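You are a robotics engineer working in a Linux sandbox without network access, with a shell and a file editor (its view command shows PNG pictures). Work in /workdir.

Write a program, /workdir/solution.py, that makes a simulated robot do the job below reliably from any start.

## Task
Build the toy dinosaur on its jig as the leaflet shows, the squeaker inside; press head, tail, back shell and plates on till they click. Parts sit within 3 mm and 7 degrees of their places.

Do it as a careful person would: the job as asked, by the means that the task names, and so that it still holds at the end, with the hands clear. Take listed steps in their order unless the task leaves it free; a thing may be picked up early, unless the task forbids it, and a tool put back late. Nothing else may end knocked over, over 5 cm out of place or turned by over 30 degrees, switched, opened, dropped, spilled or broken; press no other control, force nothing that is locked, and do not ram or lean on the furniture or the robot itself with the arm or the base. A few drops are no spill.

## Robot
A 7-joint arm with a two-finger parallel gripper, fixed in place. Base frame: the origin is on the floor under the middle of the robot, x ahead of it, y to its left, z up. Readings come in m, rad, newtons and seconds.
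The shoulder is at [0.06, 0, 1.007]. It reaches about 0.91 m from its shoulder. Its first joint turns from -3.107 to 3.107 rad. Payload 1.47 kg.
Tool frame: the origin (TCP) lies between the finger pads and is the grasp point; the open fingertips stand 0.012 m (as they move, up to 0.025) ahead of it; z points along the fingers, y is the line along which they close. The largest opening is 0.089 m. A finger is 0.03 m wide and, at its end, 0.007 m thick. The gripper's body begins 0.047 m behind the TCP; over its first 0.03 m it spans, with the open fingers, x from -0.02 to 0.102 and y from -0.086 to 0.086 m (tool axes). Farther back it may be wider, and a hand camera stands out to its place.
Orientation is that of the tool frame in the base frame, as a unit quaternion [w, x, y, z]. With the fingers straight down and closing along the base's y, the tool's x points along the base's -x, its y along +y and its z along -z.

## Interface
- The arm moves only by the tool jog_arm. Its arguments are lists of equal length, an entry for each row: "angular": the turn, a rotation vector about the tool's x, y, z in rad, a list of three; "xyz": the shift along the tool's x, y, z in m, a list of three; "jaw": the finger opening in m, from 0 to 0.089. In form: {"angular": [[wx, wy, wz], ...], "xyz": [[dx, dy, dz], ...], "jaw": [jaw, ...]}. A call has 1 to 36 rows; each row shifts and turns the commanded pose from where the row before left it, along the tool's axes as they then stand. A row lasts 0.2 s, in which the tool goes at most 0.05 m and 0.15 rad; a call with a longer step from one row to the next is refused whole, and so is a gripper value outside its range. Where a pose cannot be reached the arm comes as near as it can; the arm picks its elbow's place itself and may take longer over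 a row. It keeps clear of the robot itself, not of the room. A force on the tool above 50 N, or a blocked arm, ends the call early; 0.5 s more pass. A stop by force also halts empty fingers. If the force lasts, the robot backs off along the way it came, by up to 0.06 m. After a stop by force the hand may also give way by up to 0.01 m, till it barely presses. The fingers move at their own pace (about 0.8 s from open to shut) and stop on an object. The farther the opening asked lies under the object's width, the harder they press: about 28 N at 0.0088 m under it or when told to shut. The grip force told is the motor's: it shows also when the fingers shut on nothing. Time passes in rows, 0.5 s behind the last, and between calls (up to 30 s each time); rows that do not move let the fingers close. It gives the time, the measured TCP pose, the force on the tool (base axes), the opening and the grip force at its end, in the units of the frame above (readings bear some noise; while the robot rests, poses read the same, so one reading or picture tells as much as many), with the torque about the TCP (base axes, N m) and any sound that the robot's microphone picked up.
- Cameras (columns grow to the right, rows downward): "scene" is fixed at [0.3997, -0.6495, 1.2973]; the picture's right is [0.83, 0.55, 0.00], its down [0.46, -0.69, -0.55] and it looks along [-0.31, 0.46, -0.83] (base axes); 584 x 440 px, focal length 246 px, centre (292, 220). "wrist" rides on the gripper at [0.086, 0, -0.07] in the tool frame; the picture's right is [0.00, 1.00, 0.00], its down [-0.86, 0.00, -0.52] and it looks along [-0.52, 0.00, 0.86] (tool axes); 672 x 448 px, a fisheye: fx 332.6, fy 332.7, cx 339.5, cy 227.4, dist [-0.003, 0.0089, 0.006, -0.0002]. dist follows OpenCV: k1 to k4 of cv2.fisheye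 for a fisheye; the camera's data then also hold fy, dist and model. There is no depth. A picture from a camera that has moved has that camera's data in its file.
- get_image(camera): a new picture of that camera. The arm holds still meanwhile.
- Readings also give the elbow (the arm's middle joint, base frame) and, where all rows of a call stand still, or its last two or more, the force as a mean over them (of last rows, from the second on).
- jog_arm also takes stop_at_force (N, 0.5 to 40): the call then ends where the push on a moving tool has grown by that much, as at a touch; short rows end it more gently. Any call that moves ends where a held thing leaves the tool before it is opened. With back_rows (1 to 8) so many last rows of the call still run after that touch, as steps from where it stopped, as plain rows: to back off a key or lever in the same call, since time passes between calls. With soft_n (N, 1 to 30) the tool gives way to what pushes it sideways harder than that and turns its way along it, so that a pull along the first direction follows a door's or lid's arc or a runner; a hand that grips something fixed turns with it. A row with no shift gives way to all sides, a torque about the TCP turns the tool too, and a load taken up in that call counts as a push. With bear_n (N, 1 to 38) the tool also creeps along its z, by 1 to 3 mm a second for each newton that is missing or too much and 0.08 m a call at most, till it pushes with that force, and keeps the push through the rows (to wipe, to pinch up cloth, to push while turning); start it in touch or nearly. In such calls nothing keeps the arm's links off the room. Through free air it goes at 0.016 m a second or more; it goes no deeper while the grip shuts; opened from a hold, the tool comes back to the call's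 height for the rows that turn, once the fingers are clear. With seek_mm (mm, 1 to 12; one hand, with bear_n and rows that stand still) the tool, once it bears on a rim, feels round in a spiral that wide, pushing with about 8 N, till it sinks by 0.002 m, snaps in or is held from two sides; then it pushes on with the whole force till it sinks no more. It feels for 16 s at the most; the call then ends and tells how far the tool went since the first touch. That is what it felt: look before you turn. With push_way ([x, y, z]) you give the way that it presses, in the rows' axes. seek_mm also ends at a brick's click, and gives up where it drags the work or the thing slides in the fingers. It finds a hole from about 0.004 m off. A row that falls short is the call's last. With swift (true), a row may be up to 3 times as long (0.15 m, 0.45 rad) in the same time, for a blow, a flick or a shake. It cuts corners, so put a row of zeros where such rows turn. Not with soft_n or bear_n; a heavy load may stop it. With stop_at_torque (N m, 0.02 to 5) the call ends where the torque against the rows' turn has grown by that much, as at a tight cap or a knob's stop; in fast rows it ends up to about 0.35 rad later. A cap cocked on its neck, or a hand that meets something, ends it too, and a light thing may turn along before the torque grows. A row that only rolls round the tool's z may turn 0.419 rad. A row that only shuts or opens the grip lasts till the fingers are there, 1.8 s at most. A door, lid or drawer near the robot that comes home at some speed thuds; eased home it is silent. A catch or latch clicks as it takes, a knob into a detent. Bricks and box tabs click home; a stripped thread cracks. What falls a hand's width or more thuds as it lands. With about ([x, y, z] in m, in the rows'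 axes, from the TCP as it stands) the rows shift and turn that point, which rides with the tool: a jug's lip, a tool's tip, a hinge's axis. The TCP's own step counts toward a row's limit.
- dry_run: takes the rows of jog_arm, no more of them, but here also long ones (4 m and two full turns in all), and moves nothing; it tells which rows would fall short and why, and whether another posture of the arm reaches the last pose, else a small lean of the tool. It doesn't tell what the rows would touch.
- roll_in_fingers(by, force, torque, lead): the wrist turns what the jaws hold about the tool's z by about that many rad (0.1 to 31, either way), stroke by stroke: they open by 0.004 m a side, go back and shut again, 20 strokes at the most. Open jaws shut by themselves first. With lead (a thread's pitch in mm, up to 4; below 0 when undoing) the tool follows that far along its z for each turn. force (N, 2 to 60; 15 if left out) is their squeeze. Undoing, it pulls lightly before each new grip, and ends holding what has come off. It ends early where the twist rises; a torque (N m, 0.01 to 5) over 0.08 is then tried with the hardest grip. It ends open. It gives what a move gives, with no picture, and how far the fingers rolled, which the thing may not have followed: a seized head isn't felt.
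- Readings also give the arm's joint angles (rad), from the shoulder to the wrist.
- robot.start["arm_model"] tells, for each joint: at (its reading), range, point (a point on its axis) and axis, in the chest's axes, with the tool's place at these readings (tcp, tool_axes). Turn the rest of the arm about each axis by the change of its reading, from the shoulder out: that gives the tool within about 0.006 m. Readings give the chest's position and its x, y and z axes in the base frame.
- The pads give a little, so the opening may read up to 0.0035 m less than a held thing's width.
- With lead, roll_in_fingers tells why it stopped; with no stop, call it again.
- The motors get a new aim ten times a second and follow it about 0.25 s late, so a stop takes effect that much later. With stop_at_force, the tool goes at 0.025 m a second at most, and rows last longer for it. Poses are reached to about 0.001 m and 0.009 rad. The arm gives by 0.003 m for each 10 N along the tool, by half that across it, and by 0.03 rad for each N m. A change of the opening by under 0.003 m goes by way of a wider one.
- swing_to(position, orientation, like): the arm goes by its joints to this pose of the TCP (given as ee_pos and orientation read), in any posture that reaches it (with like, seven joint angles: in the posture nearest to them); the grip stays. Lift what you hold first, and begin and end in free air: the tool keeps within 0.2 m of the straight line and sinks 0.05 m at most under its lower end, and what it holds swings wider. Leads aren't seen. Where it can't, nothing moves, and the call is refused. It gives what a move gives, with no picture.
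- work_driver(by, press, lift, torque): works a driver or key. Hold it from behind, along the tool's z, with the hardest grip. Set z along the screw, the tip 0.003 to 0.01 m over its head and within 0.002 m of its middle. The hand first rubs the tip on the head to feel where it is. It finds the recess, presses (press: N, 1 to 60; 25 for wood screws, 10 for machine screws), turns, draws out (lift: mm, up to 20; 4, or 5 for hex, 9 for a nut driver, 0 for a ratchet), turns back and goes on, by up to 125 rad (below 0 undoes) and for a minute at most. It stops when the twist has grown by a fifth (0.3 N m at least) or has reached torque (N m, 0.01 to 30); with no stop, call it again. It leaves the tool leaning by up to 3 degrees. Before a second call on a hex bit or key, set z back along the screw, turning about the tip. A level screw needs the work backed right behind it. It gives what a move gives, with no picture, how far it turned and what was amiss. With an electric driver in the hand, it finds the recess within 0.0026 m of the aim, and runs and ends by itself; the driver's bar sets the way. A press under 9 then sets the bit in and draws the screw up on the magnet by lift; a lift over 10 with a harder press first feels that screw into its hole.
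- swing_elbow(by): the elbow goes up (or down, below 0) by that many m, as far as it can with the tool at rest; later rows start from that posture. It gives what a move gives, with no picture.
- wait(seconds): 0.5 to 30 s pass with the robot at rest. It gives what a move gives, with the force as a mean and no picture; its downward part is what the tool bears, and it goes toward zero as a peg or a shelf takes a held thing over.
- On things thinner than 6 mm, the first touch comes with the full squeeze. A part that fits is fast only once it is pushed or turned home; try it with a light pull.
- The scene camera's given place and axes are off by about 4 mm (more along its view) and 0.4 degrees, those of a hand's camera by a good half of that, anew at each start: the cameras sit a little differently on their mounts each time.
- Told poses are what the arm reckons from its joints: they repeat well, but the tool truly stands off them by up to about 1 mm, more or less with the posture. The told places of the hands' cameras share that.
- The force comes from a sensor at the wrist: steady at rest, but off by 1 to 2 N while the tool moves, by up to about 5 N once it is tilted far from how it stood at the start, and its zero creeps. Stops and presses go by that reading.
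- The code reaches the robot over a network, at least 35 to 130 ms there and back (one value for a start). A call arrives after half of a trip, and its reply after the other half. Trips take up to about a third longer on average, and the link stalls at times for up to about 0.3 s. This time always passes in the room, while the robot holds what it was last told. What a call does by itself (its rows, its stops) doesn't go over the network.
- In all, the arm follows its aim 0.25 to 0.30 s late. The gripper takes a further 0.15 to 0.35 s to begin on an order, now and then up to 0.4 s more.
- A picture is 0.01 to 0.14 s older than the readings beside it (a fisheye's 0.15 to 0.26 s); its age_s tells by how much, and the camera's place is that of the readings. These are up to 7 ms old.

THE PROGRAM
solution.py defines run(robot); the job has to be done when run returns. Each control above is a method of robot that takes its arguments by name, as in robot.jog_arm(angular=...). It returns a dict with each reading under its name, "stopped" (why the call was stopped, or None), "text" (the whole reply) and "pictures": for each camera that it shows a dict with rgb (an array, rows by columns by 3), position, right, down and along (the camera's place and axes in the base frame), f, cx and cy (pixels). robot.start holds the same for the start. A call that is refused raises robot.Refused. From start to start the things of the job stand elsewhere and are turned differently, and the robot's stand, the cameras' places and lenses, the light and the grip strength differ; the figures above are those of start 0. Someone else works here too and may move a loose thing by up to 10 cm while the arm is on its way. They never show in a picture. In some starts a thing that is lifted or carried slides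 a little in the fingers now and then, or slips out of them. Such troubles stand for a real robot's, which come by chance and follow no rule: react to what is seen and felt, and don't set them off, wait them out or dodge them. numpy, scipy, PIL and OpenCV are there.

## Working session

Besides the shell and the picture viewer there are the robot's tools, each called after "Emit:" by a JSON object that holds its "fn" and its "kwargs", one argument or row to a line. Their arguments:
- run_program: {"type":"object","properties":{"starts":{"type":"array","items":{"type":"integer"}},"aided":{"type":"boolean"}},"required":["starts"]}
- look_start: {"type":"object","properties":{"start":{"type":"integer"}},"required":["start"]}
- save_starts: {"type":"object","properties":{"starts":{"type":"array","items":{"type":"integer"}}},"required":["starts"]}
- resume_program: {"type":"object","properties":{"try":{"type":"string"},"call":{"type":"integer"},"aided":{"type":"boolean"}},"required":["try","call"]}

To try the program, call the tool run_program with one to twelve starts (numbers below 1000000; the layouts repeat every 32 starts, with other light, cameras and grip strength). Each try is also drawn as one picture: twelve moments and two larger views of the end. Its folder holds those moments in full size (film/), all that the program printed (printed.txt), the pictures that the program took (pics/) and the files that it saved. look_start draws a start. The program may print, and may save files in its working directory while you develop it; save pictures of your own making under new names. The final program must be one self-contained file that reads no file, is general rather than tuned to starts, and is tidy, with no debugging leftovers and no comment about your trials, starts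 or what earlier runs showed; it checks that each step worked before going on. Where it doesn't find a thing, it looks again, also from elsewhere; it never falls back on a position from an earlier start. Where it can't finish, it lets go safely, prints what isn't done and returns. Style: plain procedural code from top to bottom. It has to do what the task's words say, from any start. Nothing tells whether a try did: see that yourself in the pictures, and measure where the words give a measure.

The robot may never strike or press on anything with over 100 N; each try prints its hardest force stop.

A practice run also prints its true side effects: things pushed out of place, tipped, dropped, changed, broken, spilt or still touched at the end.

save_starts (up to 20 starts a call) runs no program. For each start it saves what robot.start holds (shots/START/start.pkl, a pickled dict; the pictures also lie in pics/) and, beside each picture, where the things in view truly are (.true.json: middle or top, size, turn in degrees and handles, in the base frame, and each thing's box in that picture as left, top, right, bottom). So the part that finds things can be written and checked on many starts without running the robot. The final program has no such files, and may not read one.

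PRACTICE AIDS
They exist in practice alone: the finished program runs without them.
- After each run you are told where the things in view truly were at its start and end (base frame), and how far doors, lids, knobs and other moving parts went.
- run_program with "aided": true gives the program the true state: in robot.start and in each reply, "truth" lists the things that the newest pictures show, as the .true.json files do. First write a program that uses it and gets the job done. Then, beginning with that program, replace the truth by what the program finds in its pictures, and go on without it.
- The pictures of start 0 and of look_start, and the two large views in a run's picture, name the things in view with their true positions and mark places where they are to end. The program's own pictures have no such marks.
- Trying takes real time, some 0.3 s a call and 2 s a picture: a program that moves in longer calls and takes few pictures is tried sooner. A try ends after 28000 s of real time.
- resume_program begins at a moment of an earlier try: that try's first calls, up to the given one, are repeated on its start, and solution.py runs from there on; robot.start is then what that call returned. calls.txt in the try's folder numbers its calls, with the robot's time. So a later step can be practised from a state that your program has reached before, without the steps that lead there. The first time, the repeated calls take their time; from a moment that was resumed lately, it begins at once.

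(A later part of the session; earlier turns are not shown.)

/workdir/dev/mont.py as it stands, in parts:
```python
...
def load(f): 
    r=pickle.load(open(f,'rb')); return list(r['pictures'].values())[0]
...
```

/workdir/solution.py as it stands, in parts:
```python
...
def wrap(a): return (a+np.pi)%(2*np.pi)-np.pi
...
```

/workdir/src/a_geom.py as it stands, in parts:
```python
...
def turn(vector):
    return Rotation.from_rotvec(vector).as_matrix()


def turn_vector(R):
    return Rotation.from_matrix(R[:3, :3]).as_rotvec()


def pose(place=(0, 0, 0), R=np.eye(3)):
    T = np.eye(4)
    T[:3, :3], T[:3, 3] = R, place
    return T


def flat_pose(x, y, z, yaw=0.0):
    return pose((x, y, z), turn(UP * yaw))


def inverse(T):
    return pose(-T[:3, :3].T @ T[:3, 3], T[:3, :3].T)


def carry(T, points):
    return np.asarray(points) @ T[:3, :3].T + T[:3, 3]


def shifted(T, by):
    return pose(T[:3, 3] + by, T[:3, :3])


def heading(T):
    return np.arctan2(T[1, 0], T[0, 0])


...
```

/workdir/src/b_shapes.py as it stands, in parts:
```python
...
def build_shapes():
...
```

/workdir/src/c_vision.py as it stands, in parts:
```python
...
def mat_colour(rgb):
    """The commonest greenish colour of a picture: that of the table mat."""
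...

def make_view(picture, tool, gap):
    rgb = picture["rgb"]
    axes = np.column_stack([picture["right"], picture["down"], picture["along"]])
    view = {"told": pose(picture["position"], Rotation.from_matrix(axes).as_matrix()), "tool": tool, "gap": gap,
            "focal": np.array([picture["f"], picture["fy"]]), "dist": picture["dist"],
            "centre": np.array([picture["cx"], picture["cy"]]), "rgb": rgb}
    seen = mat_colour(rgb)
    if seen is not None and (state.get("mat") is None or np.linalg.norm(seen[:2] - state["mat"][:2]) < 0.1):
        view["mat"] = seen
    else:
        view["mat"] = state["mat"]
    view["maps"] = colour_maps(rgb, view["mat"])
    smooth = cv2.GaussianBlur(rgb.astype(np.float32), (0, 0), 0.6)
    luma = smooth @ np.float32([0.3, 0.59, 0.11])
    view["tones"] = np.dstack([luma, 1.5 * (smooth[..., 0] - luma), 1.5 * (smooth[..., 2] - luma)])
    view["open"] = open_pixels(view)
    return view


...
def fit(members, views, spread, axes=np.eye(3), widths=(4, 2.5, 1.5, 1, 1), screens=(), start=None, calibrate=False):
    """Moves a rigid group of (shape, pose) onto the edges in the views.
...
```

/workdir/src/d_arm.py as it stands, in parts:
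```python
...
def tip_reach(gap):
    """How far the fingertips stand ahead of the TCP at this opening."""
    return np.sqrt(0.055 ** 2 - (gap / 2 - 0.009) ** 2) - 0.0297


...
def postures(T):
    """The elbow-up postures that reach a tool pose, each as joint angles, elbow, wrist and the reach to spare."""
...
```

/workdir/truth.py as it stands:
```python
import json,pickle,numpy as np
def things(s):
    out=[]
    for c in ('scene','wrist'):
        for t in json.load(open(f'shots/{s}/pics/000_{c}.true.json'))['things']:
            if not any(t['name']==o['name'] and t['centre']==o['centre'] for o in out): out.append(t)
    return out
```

```bash
cd /workdir; python3 -c "
from truth import things
import json
for s in (12,19):
    print(s)
    for t in things(s): print('  ',json.dumps(t)[:330])
"; python3 -c "
import pickle
st=pickle.load(open('/workdir/shots/12/start.pkl','rb'))
print(st['text']); print(st['arm_model']); print(st.keys())
"
```

```text
12
   {"name": "figure jig", "centre": [0.46, -0.145, 0.75], "size": [0.19, 0.11, 0.02], "yaw": -90.0, "tilt": 0, "foot_top_z": [0.74, 0.76], "box": [374, 181, 427, 216]}
   {"name": "cream belly shell", "centre": [0.313, 0.175, 0.759], "size": [0.126, 0.059, 0.038], "yaw": 78.0, "tilt": 0, "foot_top_z": [0.74, 0.778], "box": [352, 243, 390, 268]}
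   {"name": "dinosaur leg", "centre": [0.544, -0.316, 0.76], "size": [0.024, 0.024, 0.028], "yaw": -120.0, "tilt": 0, "foot_top_z": [0.746, 0.774], "box": [409, 167, 416, 175]}
   {"name": "dinosaur leg", "centre": [0.337, -0.137, 0.754], "size": [0.024, 0.024, 0.028], "yaw": -136.0, "tilt": 0, "foot_top_z": [0.74, 0.768], "box": [420, 211, 429, 220]}
   {"name": "dinosaur leg", "centre": [0.603, -0.276, 0.754], "size": [0.024, 0.024, 0.028], "yaw": -61.0, "tilt": 0, "foot_top_z": [0.74, 0.768], "box": [392, 165, 399, 172]}
   {"name": "dinosaur leg", "centre": [0.416, -0.412, 0.76], "size": [0.024, 0.024, 0.028], "yaw": -79.0, "tilt": 0, "foot_top_z": [0.746, 0.774], "box": [447, 174, 455, 183]}
   {"name": "black squeaker", "centre": [0.636, -0.399, 0.752], "size": [0.026, 0.026, 0.025], "yaw": 87.0, "tilt": 0, "foot_top_z": [0.74, 0.765], "box": [404, 153, 411, 161]}
   {"name": "dinosaur head", "centre": [0.321, -0.078, 0.755], "size": [0.092, 0.028, 0.03], "yaw": 9.0, "tilt": 0, "foot_top_z": [0.74, 0.77], "box": [405, 217, 430, 234]}
   {"name": "dinosaur tail", "centre": [0.636, 0.15, 0.755], "size": [0.097, 0.019, 0.03], "yaw": -102.0, "tilt": 0, "foot_top_z": [0.74, 0.77], "box": [305, 192, 328, 205]}
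   {"name": "teal back shell", "centre": [0.486, 0.256, 0.765], "size": [0.128, 0.059, 0.042], "yaw": -157.0, "tilt": 0, "foot_top_z": [0.744, 0.786], "box": [301, 222, 335, 245]}
   {"name": "small red back plate", "centre": [0.621, -0.211, 0.754], "size": [0.016, 0.01, 0.029], "yaw": -127.0, "tilt": 0, "foot_top_z": [0.74, 0.769]}
   {"name": "medium red back plate", "centre": [0.554, -0.259, 0.758], "size": [0.019, 0.01, 0.036], "yaw": -92.0, "tilt": 0, "foot_top_z": [0.74, 0.776]}
   {"name": "large red back plate", "centre": [0.518, -0.405, 0.769], "size": [0.022, 0.01, 0.043], "yaw": -90.0, "tilt": 0, "foot_top_z": [0.748, 0.791]}
   {"name": "medium red back plate", "centre": [0.474, -0.46, 0.764], "size": [0.019, 0.01, 0.036], "yaw": 38.0, "tilt": 0, "foot_top_z": [0.746, 0.782]}
   {"name": "small red back plate", "centre": [0.501, -0.588, 0.754], "size": [0.016, 0.01, 0.029], "yaw": 142.0, "tilt": 0, "foot_top_z": [0.74, 0.769]}
   {"name": "white parts board", "centre": [0.46, -0.405, 0.749], "size": [0.2, 0.17, 0.018], "yaw": -90.0, "tilt": 0, "foot_top_z": [0.74, 0.758], "box": [409, 160, 470, 196]}
19
   {"name": "figure jig", "centre": [0.46, -0.095, 0.75], "size": [0.19, 0.11, 0.02], "yaw": -90.0, "tilt": 0, "foot_top_z": [0.74, 0.76], "box": [378, 257, 444, 298]}
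   {"name": "cream belly shell", "centre": [0.406, 0.188, 0.763], "size": [0.126, 0.059, 0.038], "yaw": -90.0, "tilt": 0, "foot_top_z": [0.744, 0.782], "box": [327, 298, 368, 326]}
   {"name": "dinosaur leg", "centre": [0.498, -0.598, 0.754], "size": [0.024, 0.024, 0.028], "yaw": -70.0, "tilt": 0, "foot_top_z": [0.74, 0.768], "box": [499, 229, 509, 238]}
   {"name": "dinosaur leg", "centre": [0.483, -0.502, 0.754], "size": [0.024, 0.024, 0.028], "yaw": 145.0, "tilt": 0, "foot_top_z": [0.74, 0.768], "box": [486, 237, 495, 246]}
   {"name": "dinosaur leg", "centre": [0.641, -0.247, 0.754], "size": [0.024, 0.024, 0.028], "yaw": -108.0, "tilt": 0, "foot_top_z": [0.74, 0.768], "box": [406, 228, 414, 237]}
   {"name": "dinosaur leg", "centre": [0.645, -0.508, 0.754], "size": [0.024, 0.024, 0.028], "yaw": -91.0, "tilt": 0, "foot_top_z": [0.74, 0.768], "box": [454, 214, 462, 222]}
   {"name": "black squeaker", "centre": [0.575, -0.043, 0.752], "size": [0.026, 0.026, 0.025], "yaw": -131.0, "tilt": 0, "foot_top_z": [0.74, 0.765], "box": [374, 252, 382, 261]}
   {"name": "dinosaur head", "centre": [0.342, -0.169, 0.755], "size": [0.092, 0.028, 0.03], "yaw": 46.0, "tilt": 0, "foot_top_z": [0.74, 0.77], "box": [438, 289, 472, 304]}
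   {"name": "dinosaur tail", "centre": [0.398, 0.29, 0.759], "size": [0.097, 0.019, 0.03], "yaw": -174.0, "tilt": 0, "foot_top_z": [0.744, 0.775], "box": [306, 314, 327, 342]}
   {"name": "teal back shell", "centre": [0.501, 0.257, 0.765], "size": [0.128, 0.059, 0.042], "yaw": -92.0, "tilt": 0, "foot_top_z": [0.744, 0.786], "box": [292, 285, 332, 308]}
   {"name": "small red back plate", "centre": [0.487, -0.238, 0.754], "size": [0.016, 0.01, 0.029], "yaw": 135.0, "tilt": 0, "foot_top_z": [0.74, 0.769]}
   {"name": "medium red back plate", "centre": [0.638, -0.172, 0.758], "size": [0.019, 0.01, 0.036], "yaw": 161.0, "tilt": 0, "foot_top_z": [0.74, 0.776]}
   {"name": "large red back plate", "centre": [0.518, -0.355, 0.769], "size": [0.022, 0.01, 0.043], "yaw": -90.0, "tilt": 0, "foot_top_z": [0.748, 0.791], "box": [453, 238, 460, 245]}
   {"name": "medium red back plate", "centre": [0.538, -0.527, 0.758], "size": [0.019, 0.01, 0.036], "yaw": -88.0, "tilt": 0, "foot_top_z": [0.74, 0.776]}
   {"name": "small red back plate", "centre": [0.593, -0.5, 0.754], "size": [0.016, 0.01, 0.029], "yaw": -122.0, "tilt": 0, "foot_top_z": [0.74, 0.769]}
   {"name": "white parts board", "centre": [0.46, -0.355, 0.749], "size": [0.2, 0.17, 0.018], "yaw": -90.0, "tilt": 0, "foot_top_z": [0.74, 0.758], "box": [428, 236, 507, 282]}
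time_s: 0.0
ee_pos: [0.4152, -0.1846, 1.0316]
orientation: [0.0, 0.0, 1.0, 0.0]
force: [0.0, 0.0, 0.0]
wrist_torque: [0.0, 0.0, 0.0]
finger_gap: 0.0888
finger_force: 0.0
joint angles: [-0.593, -0.265, 0.101, 2.129, 0.028, 1.278, 2.637]
elbow: [0.0412, 0.019, 1.303]
chest position: [-0.0001, -0.0001, 1.007]
chest axes: [[1.0, 0.0, 0.0], [0.0, 1.0, 0.0], [0.0, 0.0, 1.0]]
{'at': [-0.59359, -0.26599, 0.10123, 2.1293, 0.02793, 1.27688, 2.63789], 'range': [[-3.05433, 3.05433], [-2.02458, 2.05949], [-3.05433, 3.05433], [-0.05236, 3.15905], [-3.05433, 3.05433], [-1.65806, 3.10669], [-3.05433, 3.05433]], 'point': [[0.06, 0.0, 0.0], [0.06, 0.0, 0.0], [-0.0039, 0.0431, 0.2827], [0.0409, 0.0193, 0.2964], [0.3487, -0.1479, 0.2714], [0.3487, -0.1479, 0.2714], [0.4152, -0.1846, 0.1745]], 'axis': [[0.0, 0.0, 1.0], [0.5593, 0.829, 0.0], [-0.218, 0.1471, 0.9648], [0.4755, 0.8793, -0.0266], [0.8383, -0.4621, -0.2895], [0.4828, 0.8758, 0.0001], [0.0002, 0.0, -1.0]], 'slides': [False, False, False, False, False, False, False], 'tcp': [0.4153, -0.1846, 0.0247], 'tool_axes': [[-1.0, 0.0002, -0.0002], [0.0002, 1.0, 0.0], [0.0002, 0.0, -1.0]]}
dict_keys(['stopped', 'text', 'time_s', 'ee_pos', 'orientation', 'force', 'wrist_torque', 'finger_gap', 'finger_force', 'joint angles', 'elbow', 'chest position', 'chest axes', 'pictures', 'arm_model'])
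```

View /workdir/shots/12/pics/000_scene.png

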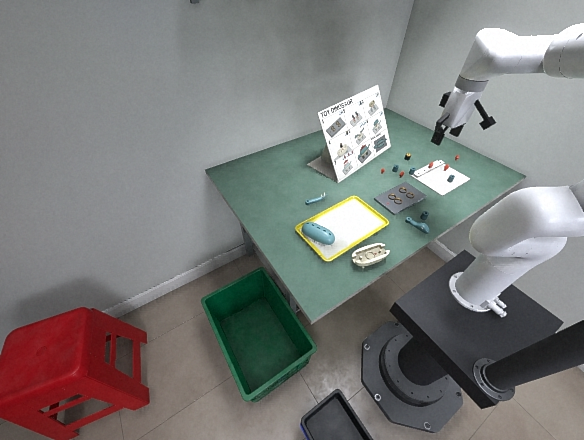

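```bash
cd /workdir; cat > src/e_motion.py <<'EOF'


# ---------------------------------------------------------------- moving

def note(reply):
    w, x, y, z = reply["orientation"]
    state["tool"] = pose(reply["ee_pos"], Rotation.from_quat([x, y, z, w]).as_matrix())
    state["gap"], state["joints"] = reply["finger_gap"], np.array(reply["joint angles"])
    return reply


def between(a, b, share):
    return pose(a[:3, 3] + share * (b[:3, 3] - a[:3, 3]), a[:3, :3] @ turn(share * turn_vector(inverse(a) @ b)))


def jog(poses, **options):
    """Leads the tool through these poses, a row for each."""
    steps = [inverse(a) @ b for a, b in zip([state["tool"]] + poses, poses)]
    return note(state["robot"].jog_arm(angular=[turn_vector(step).tolist() for step in steps],
                                       xyz=[step[:3, 3].tolist() for step in steps],
                                       jaw=[float(state["jaw"])] * len(steps), **options))


def slide(T, stride=0.025, rest=0, **options):
    """Takes the tool straight to a pose, at most a stride in each row."""
    start = state["tool"]
    far, wide = np.linalg.norm(T[:3, 3] - start[:3, 3]), np.linalg.norm(turn_vector(inverse(start) @ T))
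    rows = int(np.clip(np.ceil(max(far / stride, wide / 0.08)), 1, 36 - rest))
    return jog([between(start, T, (i + 1) / rows) for i in range(rows)] + [T] * rest, **options)


def set_jaw(opening):
    state["jaw"] = np.clip(opening, 0, WIDE_OPEN)
    return jog([state["tool"]])


def swing(T, joints):
    x, y, z, w = Rotation.from_matrix(T[:3, :3]).as_quat().tolist()
    return note(state["robot"].swing_to(position=T[:3, 3].tolist(), orientation=[w, x, y, z], like=joints.tolist()))


def take_view():
    return make_view(state["robot"].get_image(camera="wrist")["pictures"]["wrist"], state["tool"], state["gap"])


def downward(azimuth):
    """The tool's axes with the fingers straight down and the camera toward this azimuth."""
    return turn(UP * azimuth) @ np.diag([1.0, -1.0, -1.0])


def bearing(point):
    return np.arctan2(point[1] - state["shoulder"][1], point[0] - state["shoulder"][0])


def aimed_at(point, distance, R):
    """The tool pose with these axes whose camera looks at the point from this far."""
    camera = pose(R=R) @ state["mount"]
    return pose(point - distance * camera[:3, 2] - camera[:3, 3], R)


def set_up(robot):
    note(robot.start)
    picture = robot.start["pictures"]["wrist"]
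    state.update(robot=robot, jaw=WIDE_OPEN, mount_fix=np.eye(4), mat=None, calibrated=False, shapes=build_shapes(),
                 arm={name: np.array(value) for name, value in robot.start["arm_model"].items()},
                 chest=np.array(robot.start["chest position"]), mount=inverse(state["tool"]) @ told_camera(picture))
    state["shoulder"] = state["chest"] + state["arm"]["point"][0]
EOF
python3 - <<'EOF'
import re
s=open('/workdir/src/c_vision.py').read()
s=s.replace('''def make_view(picture, tool, gap):
    rgb = picture["rgb"]
    axes = np.column_stack([picture["right"], picture["down"], picture["along"]])
    view = {"told": pose(picture["position"], Rotation.from_matrix(axes).as_matrix()), "tool": tool, "gap": gap,
''','''def told_camera(picture):
    axes = np.column_stack([picture["right"], picture["down"], picture["along"]])
    return pose(picture["position"], Rotation.from_matrix(axes).as_matrix())


def make_view(picture, tool, gap):
    rgb = picture["rgb"]
    view = {"told": told_camera(picture), "tool": tool, "gap": gap,
''')
open('/workdir/src/c_vision.py','w').write(s)
EOF
cat > dev/x1.py <<'EOF'

import pickle, json
np.set_printoptions(precision=2,suppress=True,linewidth=200)
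KIND={'figure jig':'jig','cream belly shell':'belly','dinosaur leg':'leg','black squeaker':'squeaker','dinosaur head':'head','dinosaur tail':'tail','teal back shell':'back','small red back plate':'small plate','medium red back plate':'medium plate','large red back plate':'large plate'}
N=[0]
def say(tag,r):
    extra={k:v for k,v in r.items() if k not in ('stopped','text','time_s','ee_pos','orientation','force','mean force','wrist_torque','finger_gap','finger_force','joint angles','elbow','chest position','chest axes','truth','pictures')}
    print(f"[{tag}] t={r['time_s']} p={np.array(r['ee_pos'])*1000} F={r['force']} M={r['wrist_torque']} gap={r['finger_gap']} ff={r['finger_force']} stop={r['stopped']} {extra if extra else ''}")
    if extra: print('   TEXT',r['text'][:300].replace('\n',' | '))
    return r
def snap(name):
    r=state['robot'].get_image(camera='wrist'); N[0]+=1
    pickle.dump({'pictures':r['pictures'],'pose':(state['tool'][:3,3],state['tool'][:3,:3]),'gap':state['gap']},open(f'{N[0]:03d}_{name}.pkl','wb'))
    return make_view(r['pictures']['wrist'],state['tool'],state['gap'])
def go(T):
    P=postures(T); P.sort(key=lambda p:np.abs(p['joints']-state['joints']).sum()+5*abs(p['joints'][4]))
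    r=swing(T,P[0]['joints']); e=inverse(T)@state['tool']
    print('swing t',r['time_s'],'err',e[:3,3]*1000,turn_vector(e)*1000,'dj',state['joints']-P[0]['joints'],r['stopped'])
def up(z=0.86):
    if state['tool'][2,3]<z-0.002: slide(shifted(state['tool'],UP*(z-state['tool'][2,3])))
def az_near(a,p,n=2):
    "azimuth a+k*2pi/n closest to the outward direction"
    return min((a+k*2*np.pi/n for k in range(n)),key=lambda x:abs(wrap(x-bearing(p))))
def measure(kind,T,az):
    sh=state['shapes'][kind]; c=carry(T,sh['middle']); views=[]
    for a in (az+0.9,az):
        go(aimed_at(c,0.2,downward(a))); slide(state['tool'],rest=1); views.append(snap(kind.replace(' ','')))
    best=None
    for flip in ((0,np.pi) if kind in('belly','head','tail') else (0,)):
        T0=pose(c,np.eye(3))@pose(R=turn(UP*flip))@pose(-c)@T
        D,q=fit([(sh,T0)],views,[.004,.004,.001,.003,.003,.05],widths=(6,4,3,2,1.5,1,1))
        if best is None or q>best[1]: best=(D@T0,q)
    print('measured',kind,best[0][:3,3]*1000,np.degrees(heading(best[0])),'q',best[1])
    return best[0]
def grab(T,az,local,tipz,width,margin):
    "fingers down, pad centre over local xy, tips at tipz above the part's bottom"
    p=carry(T,[local[0],local[1],tipz+tip_reach(width)])
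    G=pose(p,downward(az)); state['jaw']=min(0.089,width+2*margin)
    slide(shifted(G,UP*0.05)); slide(shifted(G,UP*0.05),rest=2); say('down',slide(G,stride=0.012,rest=1))
    say('shut',set_jaw(0)); inhand=inverse(state['tool'])@T
    say('lift',slide(shifted(state['tool'],UP*0.03),stride=0.01)); up(0.88)
    return inhand
def hover(kind,inhand,goal,parents,spin=1,h=0.03):
    sh=state['shapes'][kind]
    if spin>2:
        G=pose(goal[:3,3],downward(az_near(heading(parents[0][1])+np.pi/2,goal[:3,3]))); G=shifted(G,goal[:3,3]-(G@inhand)[:3,3])
    else:
        G=min((goal@pose(R=turn(UP*k*2*np.pi/spin))@inverse(inhand) for k in range(spin)),key=lambda g:abs(wrap(heading(g)-bearing(g[:3,3]))))
    go(shifted(G,UP*0.08)); slide(shifted(G,UP*h),rest=2)
    v=snap('hover_'+kind.replace(' ','')); T=state['tool']@inhand
    D,q=fit([(sh,T)],[v],[.002,.0007,.0007,.02,.03,.02],axes=state['tool'][:3,:3],widths=(6,4,3,2,1.5,1,1))
    T=D@T; new=inverse(state['tool'])@T; print('in hand moved',(new[:3,3]-inhand[:3,3])*1000,turn_vector(new@inverse(inhand))*1000,'q',q)
    D2,q2=fit(parents,[v],[.002,.002,.001,.002,.002,.01],screens=[(sh,T)],widths=(4,3,2,1.5,1,1))
    g2=D2@goal; print('goal moved',(g2[:3,3]-goal[:3,3])*1000,turn_vector(D2)*1000,'q',q2)
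    R=G[:3,:3]
    if spin<=2:
        dy=wrap((heading(g2)-heading(pose(R=R)@new))*spin)/spin; R=turn(UP*dy)@R
    G=pose(g2[:3,3]-R@new[:3,3],R)
    return G,new
def setdown(G,inhand,goal,above,forces):
    A=shifted(G,UP*above); slide(A,stride=0.01,rest=2); print('aim err',(state['tool'][:3,3]-A[:3,3])*1000)
    for f in forces:
        r=say(f'push {f}',slide(shifted(state['tool'],-UP*(state['tool'][2,3]-G[2,3]+0.008)),stride=0.003,stop_at_force=f))
        print('      part above goal',((state['tool']@inhand)[:3,3]-goal[:3,3])*1000)
def release(margin):
    say('open',set_jaw(state['gap']+2*margin+0.002)); say('up',slide(shifted(state['tool'],UP*0.03),stride=0.01)); up()
def run(robot):
    set_up(robot); SH=state['shapes']
    state['mat']=mat_colour(robot.start['pictures']['wrist']['rgb'])
    parts={}
    for t in robot.start['truth']:
        if t['name'] in KIND:
            k=KIND[t['name']]; yaw=np.radians(t['yaw'])+(np.pi if k in('jig','belly','head') else 0)
            T=flat_pose(t['centre'][0],t['centre'][1],t['foot_top_z'][0],yaw); m=SH[k]['middle']*[1,1,0]
            if not any(np.linalg.norm((T@pose(-m))[:3,3]-o[:3,3])<1e-3 for o in parts.get(k,[])): parts.setdefault(k,[]).append(T@pose(-m))
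    J=parts['jig'][0]; views=[]
    for a,d in ((2.2,0.22),(0.8,0.2),(0,0.3),(-0.8,0.2),(-2.2,0.22)):
        go(aimed_at(J[:3,3],d,downward(bearing(J[:3,3])+a))); slide(state['tool'],rest=1); views.append(snap('jig'))
    D,q=fit([(SH['jig'],J)],views,[.01,.01,.005,.002,.002,.1],widths=(8,6,4,3,2,1.5,1,1),calibrate=True); J=D@J; state['calibrated']=True
    print('jig',J[:3,3]*1000,q,'mount',state['mount_fix'][:3,3]*1000); pickle.dump((state['mount_fix'],J),open('cal.pkl','wb'))
    built=[(SH['jig'],J)]
    for T,(x,y) in zip(parts['leg'],LEG_SPOTS):
        az=bearing(T[:3,3]); state['jaw']=0.045; T=measure('leg',T,az)
        ih=grab(T,az,(0,0),0.012,0.022,0.008); goal=J@pose((x*MM,y*MM,0.014))
        G,ih=hover('leg',ih,goal,built,99,0.02); setdown(G,ih,goal,0.012,(3,)); release(0.003); built.append((SH['leg'],goal))
    T=parts['belly'][0]; az=az_near(heading(T),T[:3,3]); state['jaw']=0.08; T=measure('belly',T,az); az=az_near(heading(T),T[:3,3])
    ih=grab(T,az,(0,0),0.024,0.059,0.008); B=J@pose((0,0,0.034))
    G,ih=hover('belly',ih,B,built,1,0.03); setdown(G,ih,B,0.014,(3,6)); release(0.006)
    state['jaw']=0.06; B=measure('belly',B,az_near(heading(B),B[:3,3])); print('belly on jig',(inverse(J)@B)[:3,3]*1000)
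    built=[(SH['belly'],B)]
    T=parts['squeaker'][0]; az=bearing(T[:3,3]); state['jaw']=0.045; T=measure('squeaker',T,az)
    ih=grab(T,az,(0,0),0.013,0.026,0.008); goal=B@pose((0,0,0.022))
    G,ih=hover('squeaker',ih,goal,built,99,0.025); setdown(G,ih,goal,0.012,(3,)); release(0.003)
    for k,s in (('head',1),('tail',-1)):
        T=parts[k][0]; az=az_near(heading(T),T[:3,3]); state['jaw']=0.04; T=measure(k,T,az); az=az_near(heading(T),T[:3,3])
        ih=grab(T,az,(-0.005,0),0.007,0.019,0.008); goal=B@flat_pose(s*POST_X*MM,0,0.022,0 if s>0 else np.pi)
        G,ih=hover(k,ih,goal,built,1,0.025); setdown(G,ih,goal,0.018,(2,3,3,4,4,5,5,6)); release(0.001)
        state['jaw']=0.04; T=measure(k,goal,az_near(heading(B),B[:3,3])); print(k,'on belly',(inverse(B)@T)[:3,3]*1000)
    T=parts['back'][0]; az=az_near(heading(T),T[:3,3]); state['jaw']=0.08; T=measure('back',T,az); az=az_near(heading(T),T[:3,3])
    ih=grab(T,az,(0,0),0.008,0.059,0.008); goal=B@pose((0,0,0.032))
    G,ih=hover('back',ih,goal,built,2,0.03); setdown(G,ih,goal,0.012,(2,3,3,4,4,5,5,6)); release(0.006)
    state['jaw']=0.06; K=measure('back',goal,az_near(heading(B),B[:3,3])); print('back on belly',(inverse(B)@K)[:3,3]*1000)
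    if abs(wrap(heading(K)-bearing(K[:3,3])))>np.pi/2: K=K@pose(R=turn(UP*np.pi))
    built=[(SH['back'],K)]
    for k,x,z in (('small plate',-44.3,27),('medium plate',-23.1,31.5),('large plate',0,32.2),('medium plate',23.1,31.5),('small plate',44.3,27)):
        T=parts[k].pop(); az=az_near(heading(T),T[:3,3]); state['jaw']=0.03; T=measure(k,T,az); az=az_near(heading(T),T[:3,3])
        if abs(wrap(heading(T)-az))>1.5: T=T@pose(R=turn(UP*np.pi))
        ih=grab(T,az,(0.005,0),0.014,0.0098,0.008); goal=K@pose((x*MM,0,z*MM))
        G,ih=hover(k,ih,goal,built,2,0.025); setdown(G,ih,goal,0.015,(2,3,3,4,4,5)); release(0.003)
    for a in (1.5,0,-1.5):
        go(aimed_at(K[:3,3],0.25,downward(heading(K)+a))); slide(state['tool'],rest=1); snap('end')
EOF
cat > mk.sh <<'EOF'
#!/bin/sh
# usage: mk.sh [dev file ...]  -> solution.py
cd /workdir; cat src/*.py "$@" > solution.py; python3 -m py_compile solution.py && wc -l solution.py
EOF
chmod +x mk.sh; ./mk.sh dev/x1.py
```

```text
780 solution.py
```

Emit:
{"fn": "run_program", "kwargs": {
  "starts": [12],
  "aided": true
}}

```text
start 12: the program crashed; ended at 313 s after 239 calls; force stops 0; side effects: none; picture: runs/007_start12/film.png
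truly, at the start (base frame, m): figure jig middle [0.46, -0.145, 0.75], turned -90.0 degrees; cream belly shell middle [0.313, 0.175, 0.759], turned 78.0 degrees; dinosaur leg middle [0.544, -0.316, 0.76], turned -120.0 degrees; dinosaur leg middle [0.337, -0.137, 0.754], turned -136.0 degrees; dinosaur leg middle [0.603, -0.276, 0.754], turned -61.0 degrees; dinosaur leg middle [0.416, -0.412, 0.76], turned -79.0 degrees; black squeaker middle [0.636, -0.399, 0.752], turned 87.0 degrees; dinosaur head middle [0.321, -0.078, 0.755], turned 9.0 degrees; dinosaur tail middle [0.636, 0.15, 0.755], turned -102.0 degrees; teal back shell middle [0.486, 0.256, 0.765], turned -157.0 degrees; small red back plate middle [0.621, -0.211, 0.754], turned -127.0 degrees; medium red back plate middle [0.554, -0.259, 0.758], turned -92.0 degrees; large red back plate middle [0.518, -0.405, 0.769], turned -90.0 degrees; medium red back plate middle [0.474, -0.46, 0.764], turned 38.0 degrees; small red back plate middle [0.501, -0.588, 0.754], turned 142.0 degrees; white parts board middle [0.46, -0.405, 0.749], turned -90.0 degrees
truly, at the end (base frame, m): figure jig middle [0.46, -0.145, 0.75], turned -90.0 degrees; cream belly shell middle [0.461, -0.146, 0.791], turned -90.0 degrees; dinosaur leg middle [0.445, -0.111, 0.768], turned -99.0 degrees; dinosaur leg middle [0.441, -0.179, 0.768], turned -34.0 degrees; dinosaur head middle [0.46, -0.073, 0.812], turned -90.0 degrees; dinosaur tail middle [0.46, -0.221, 0.81], turned -91.0 degrees; teal back shell middle [0.461, -0.146, 0.825], turned 90.0 degrees; small red back plate middle [0.621, -0.211, 0.754], turned -127.0 degrees; medium red back plate middle [0.554, -0.259, 0.758], turned -92.0 degrees; large red back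 plate middle [0.521, -0.401, 0.769], turned -90.0 degrees; white parts board middle [0.463, -0.401, 0.749], turned -90.0 degrees; dinosaur leaflet middle [0.809, -0.189, 0.873], turned -79.0 degrees; tray of dinosaur shells middle [0.472, 0.154, 0.747], turned -88.0 degrees
0.1438, 0.8323] | orientation: [-0.005, -0.707, 0.708, 0.002] | force: [-0.6, 0.6, 0.5] | wrist_torque: [-0.1, 0.0, 0.02] | finger_gap: 0.0588 | finger_force: 21.4 | joint angles: [-0.333, 0.077, -0.009, 2.375, -0.01, 0.698, 1.239] | elbow: [0.131, -0.0252, 1.2951] | joints allow a t
      part above goal [ 0.65 -0.94  0.83]
[open] t=305.1 p=[ 461.3 -143.7  832.3] F=[-0.1, 0.5, -0.3] M=[-0.07, 0.0, 0.0] gap=0.0732 ff=0.1 stop=None {"joints allow a turn about the tool's z of": [1.745, -4.189]}
   TEXT time_s: 305.1 | ee_pos: [0.4613, -0.1437, 0.8323] | orientation: [-0.005, -0.707, 0.708, 0.002] | force: [-0.1, 0.5, -0.3] | mean force: [-0.26, 0.52, -0.13] | wrist_torque: [-0.07, 0.0, 0.0] | finger_gap: 0.0732 | finger_force: 0.1 | joint angles: [-0.333, 0.077, -0.009, 2.375, -0.01, 0.698, 1.239] | elbow: [0.131, 
[up] t=306.5 p=[ 460.4 -143.4  861.8] F=[-0.4, 0.7, -0.5] M=[-0.09, -0.03, -0.01] gap=0.0732 ff=0.1 stop=None {"joints allow a turn about the tool's z of": [1.745, -4.189]}
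   TEXT time_s: 306.5 | ee_pos: [0.4604, -0.1434, 0.8618] | orientation: [-0.005, -0.707, 0.708, 0.002] | force: [-0.4, 0.7, -0.5] | wrist_torque: [-0.09, -0.03, -0.01] | finger_gap: 0.0732 | finger_force: 0.1 | joint angles: [-0.332, 0.012, -0.01, 2.351, -0.01, 0.785, 1.239] | elbow: [0.1129, -0.0189, 1.2991] | joints allow
swing t 308.4 err [ 0.19 -0.15 -0.55] [-1.23  2.54  0.85] dj [ 0.04 -0.   -0.03  0.   -0.01 -0.    0.01] None
swing t 311.8 err [-0.03 -0.19 -0.05] [-0.    2.83 -2.17] dj [ 0.02 -0.   -0.02  0.   -0.01 -0.    0.01] None
measured back [ 459.73 -146.37  803.71] 90.11207253743493 q 0.7850146913526562
back on belly [-0.97 -0.42 31.97]
Traceback (most recent call last):
  File "solution.py", line 775, in run
    T=parts[k].pop(); az=az_near(heading(T),T[:3,3]); state['jaw']=0.03; T=measure(k,T,az); az=az_near(heading(T),T[:3,3])
                                                                           ~~~~~~~^^^^^^^^
  File "solution.py", line 696, in measure
    go(aimed_at(c,0.2,downward(a))); slide(state['tool'],rest=1); views.append(snap(kind.replace(' ','')))
    ~~^^^^^^^^^^^^^^^^^^^^^^^^^^^^^
  File "solution.py", line 686, in go
    r=swing(T,P[0]['joints']); e=inverse(T)@state['tool']
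              ~^^^
IndexError: list index out of range
```

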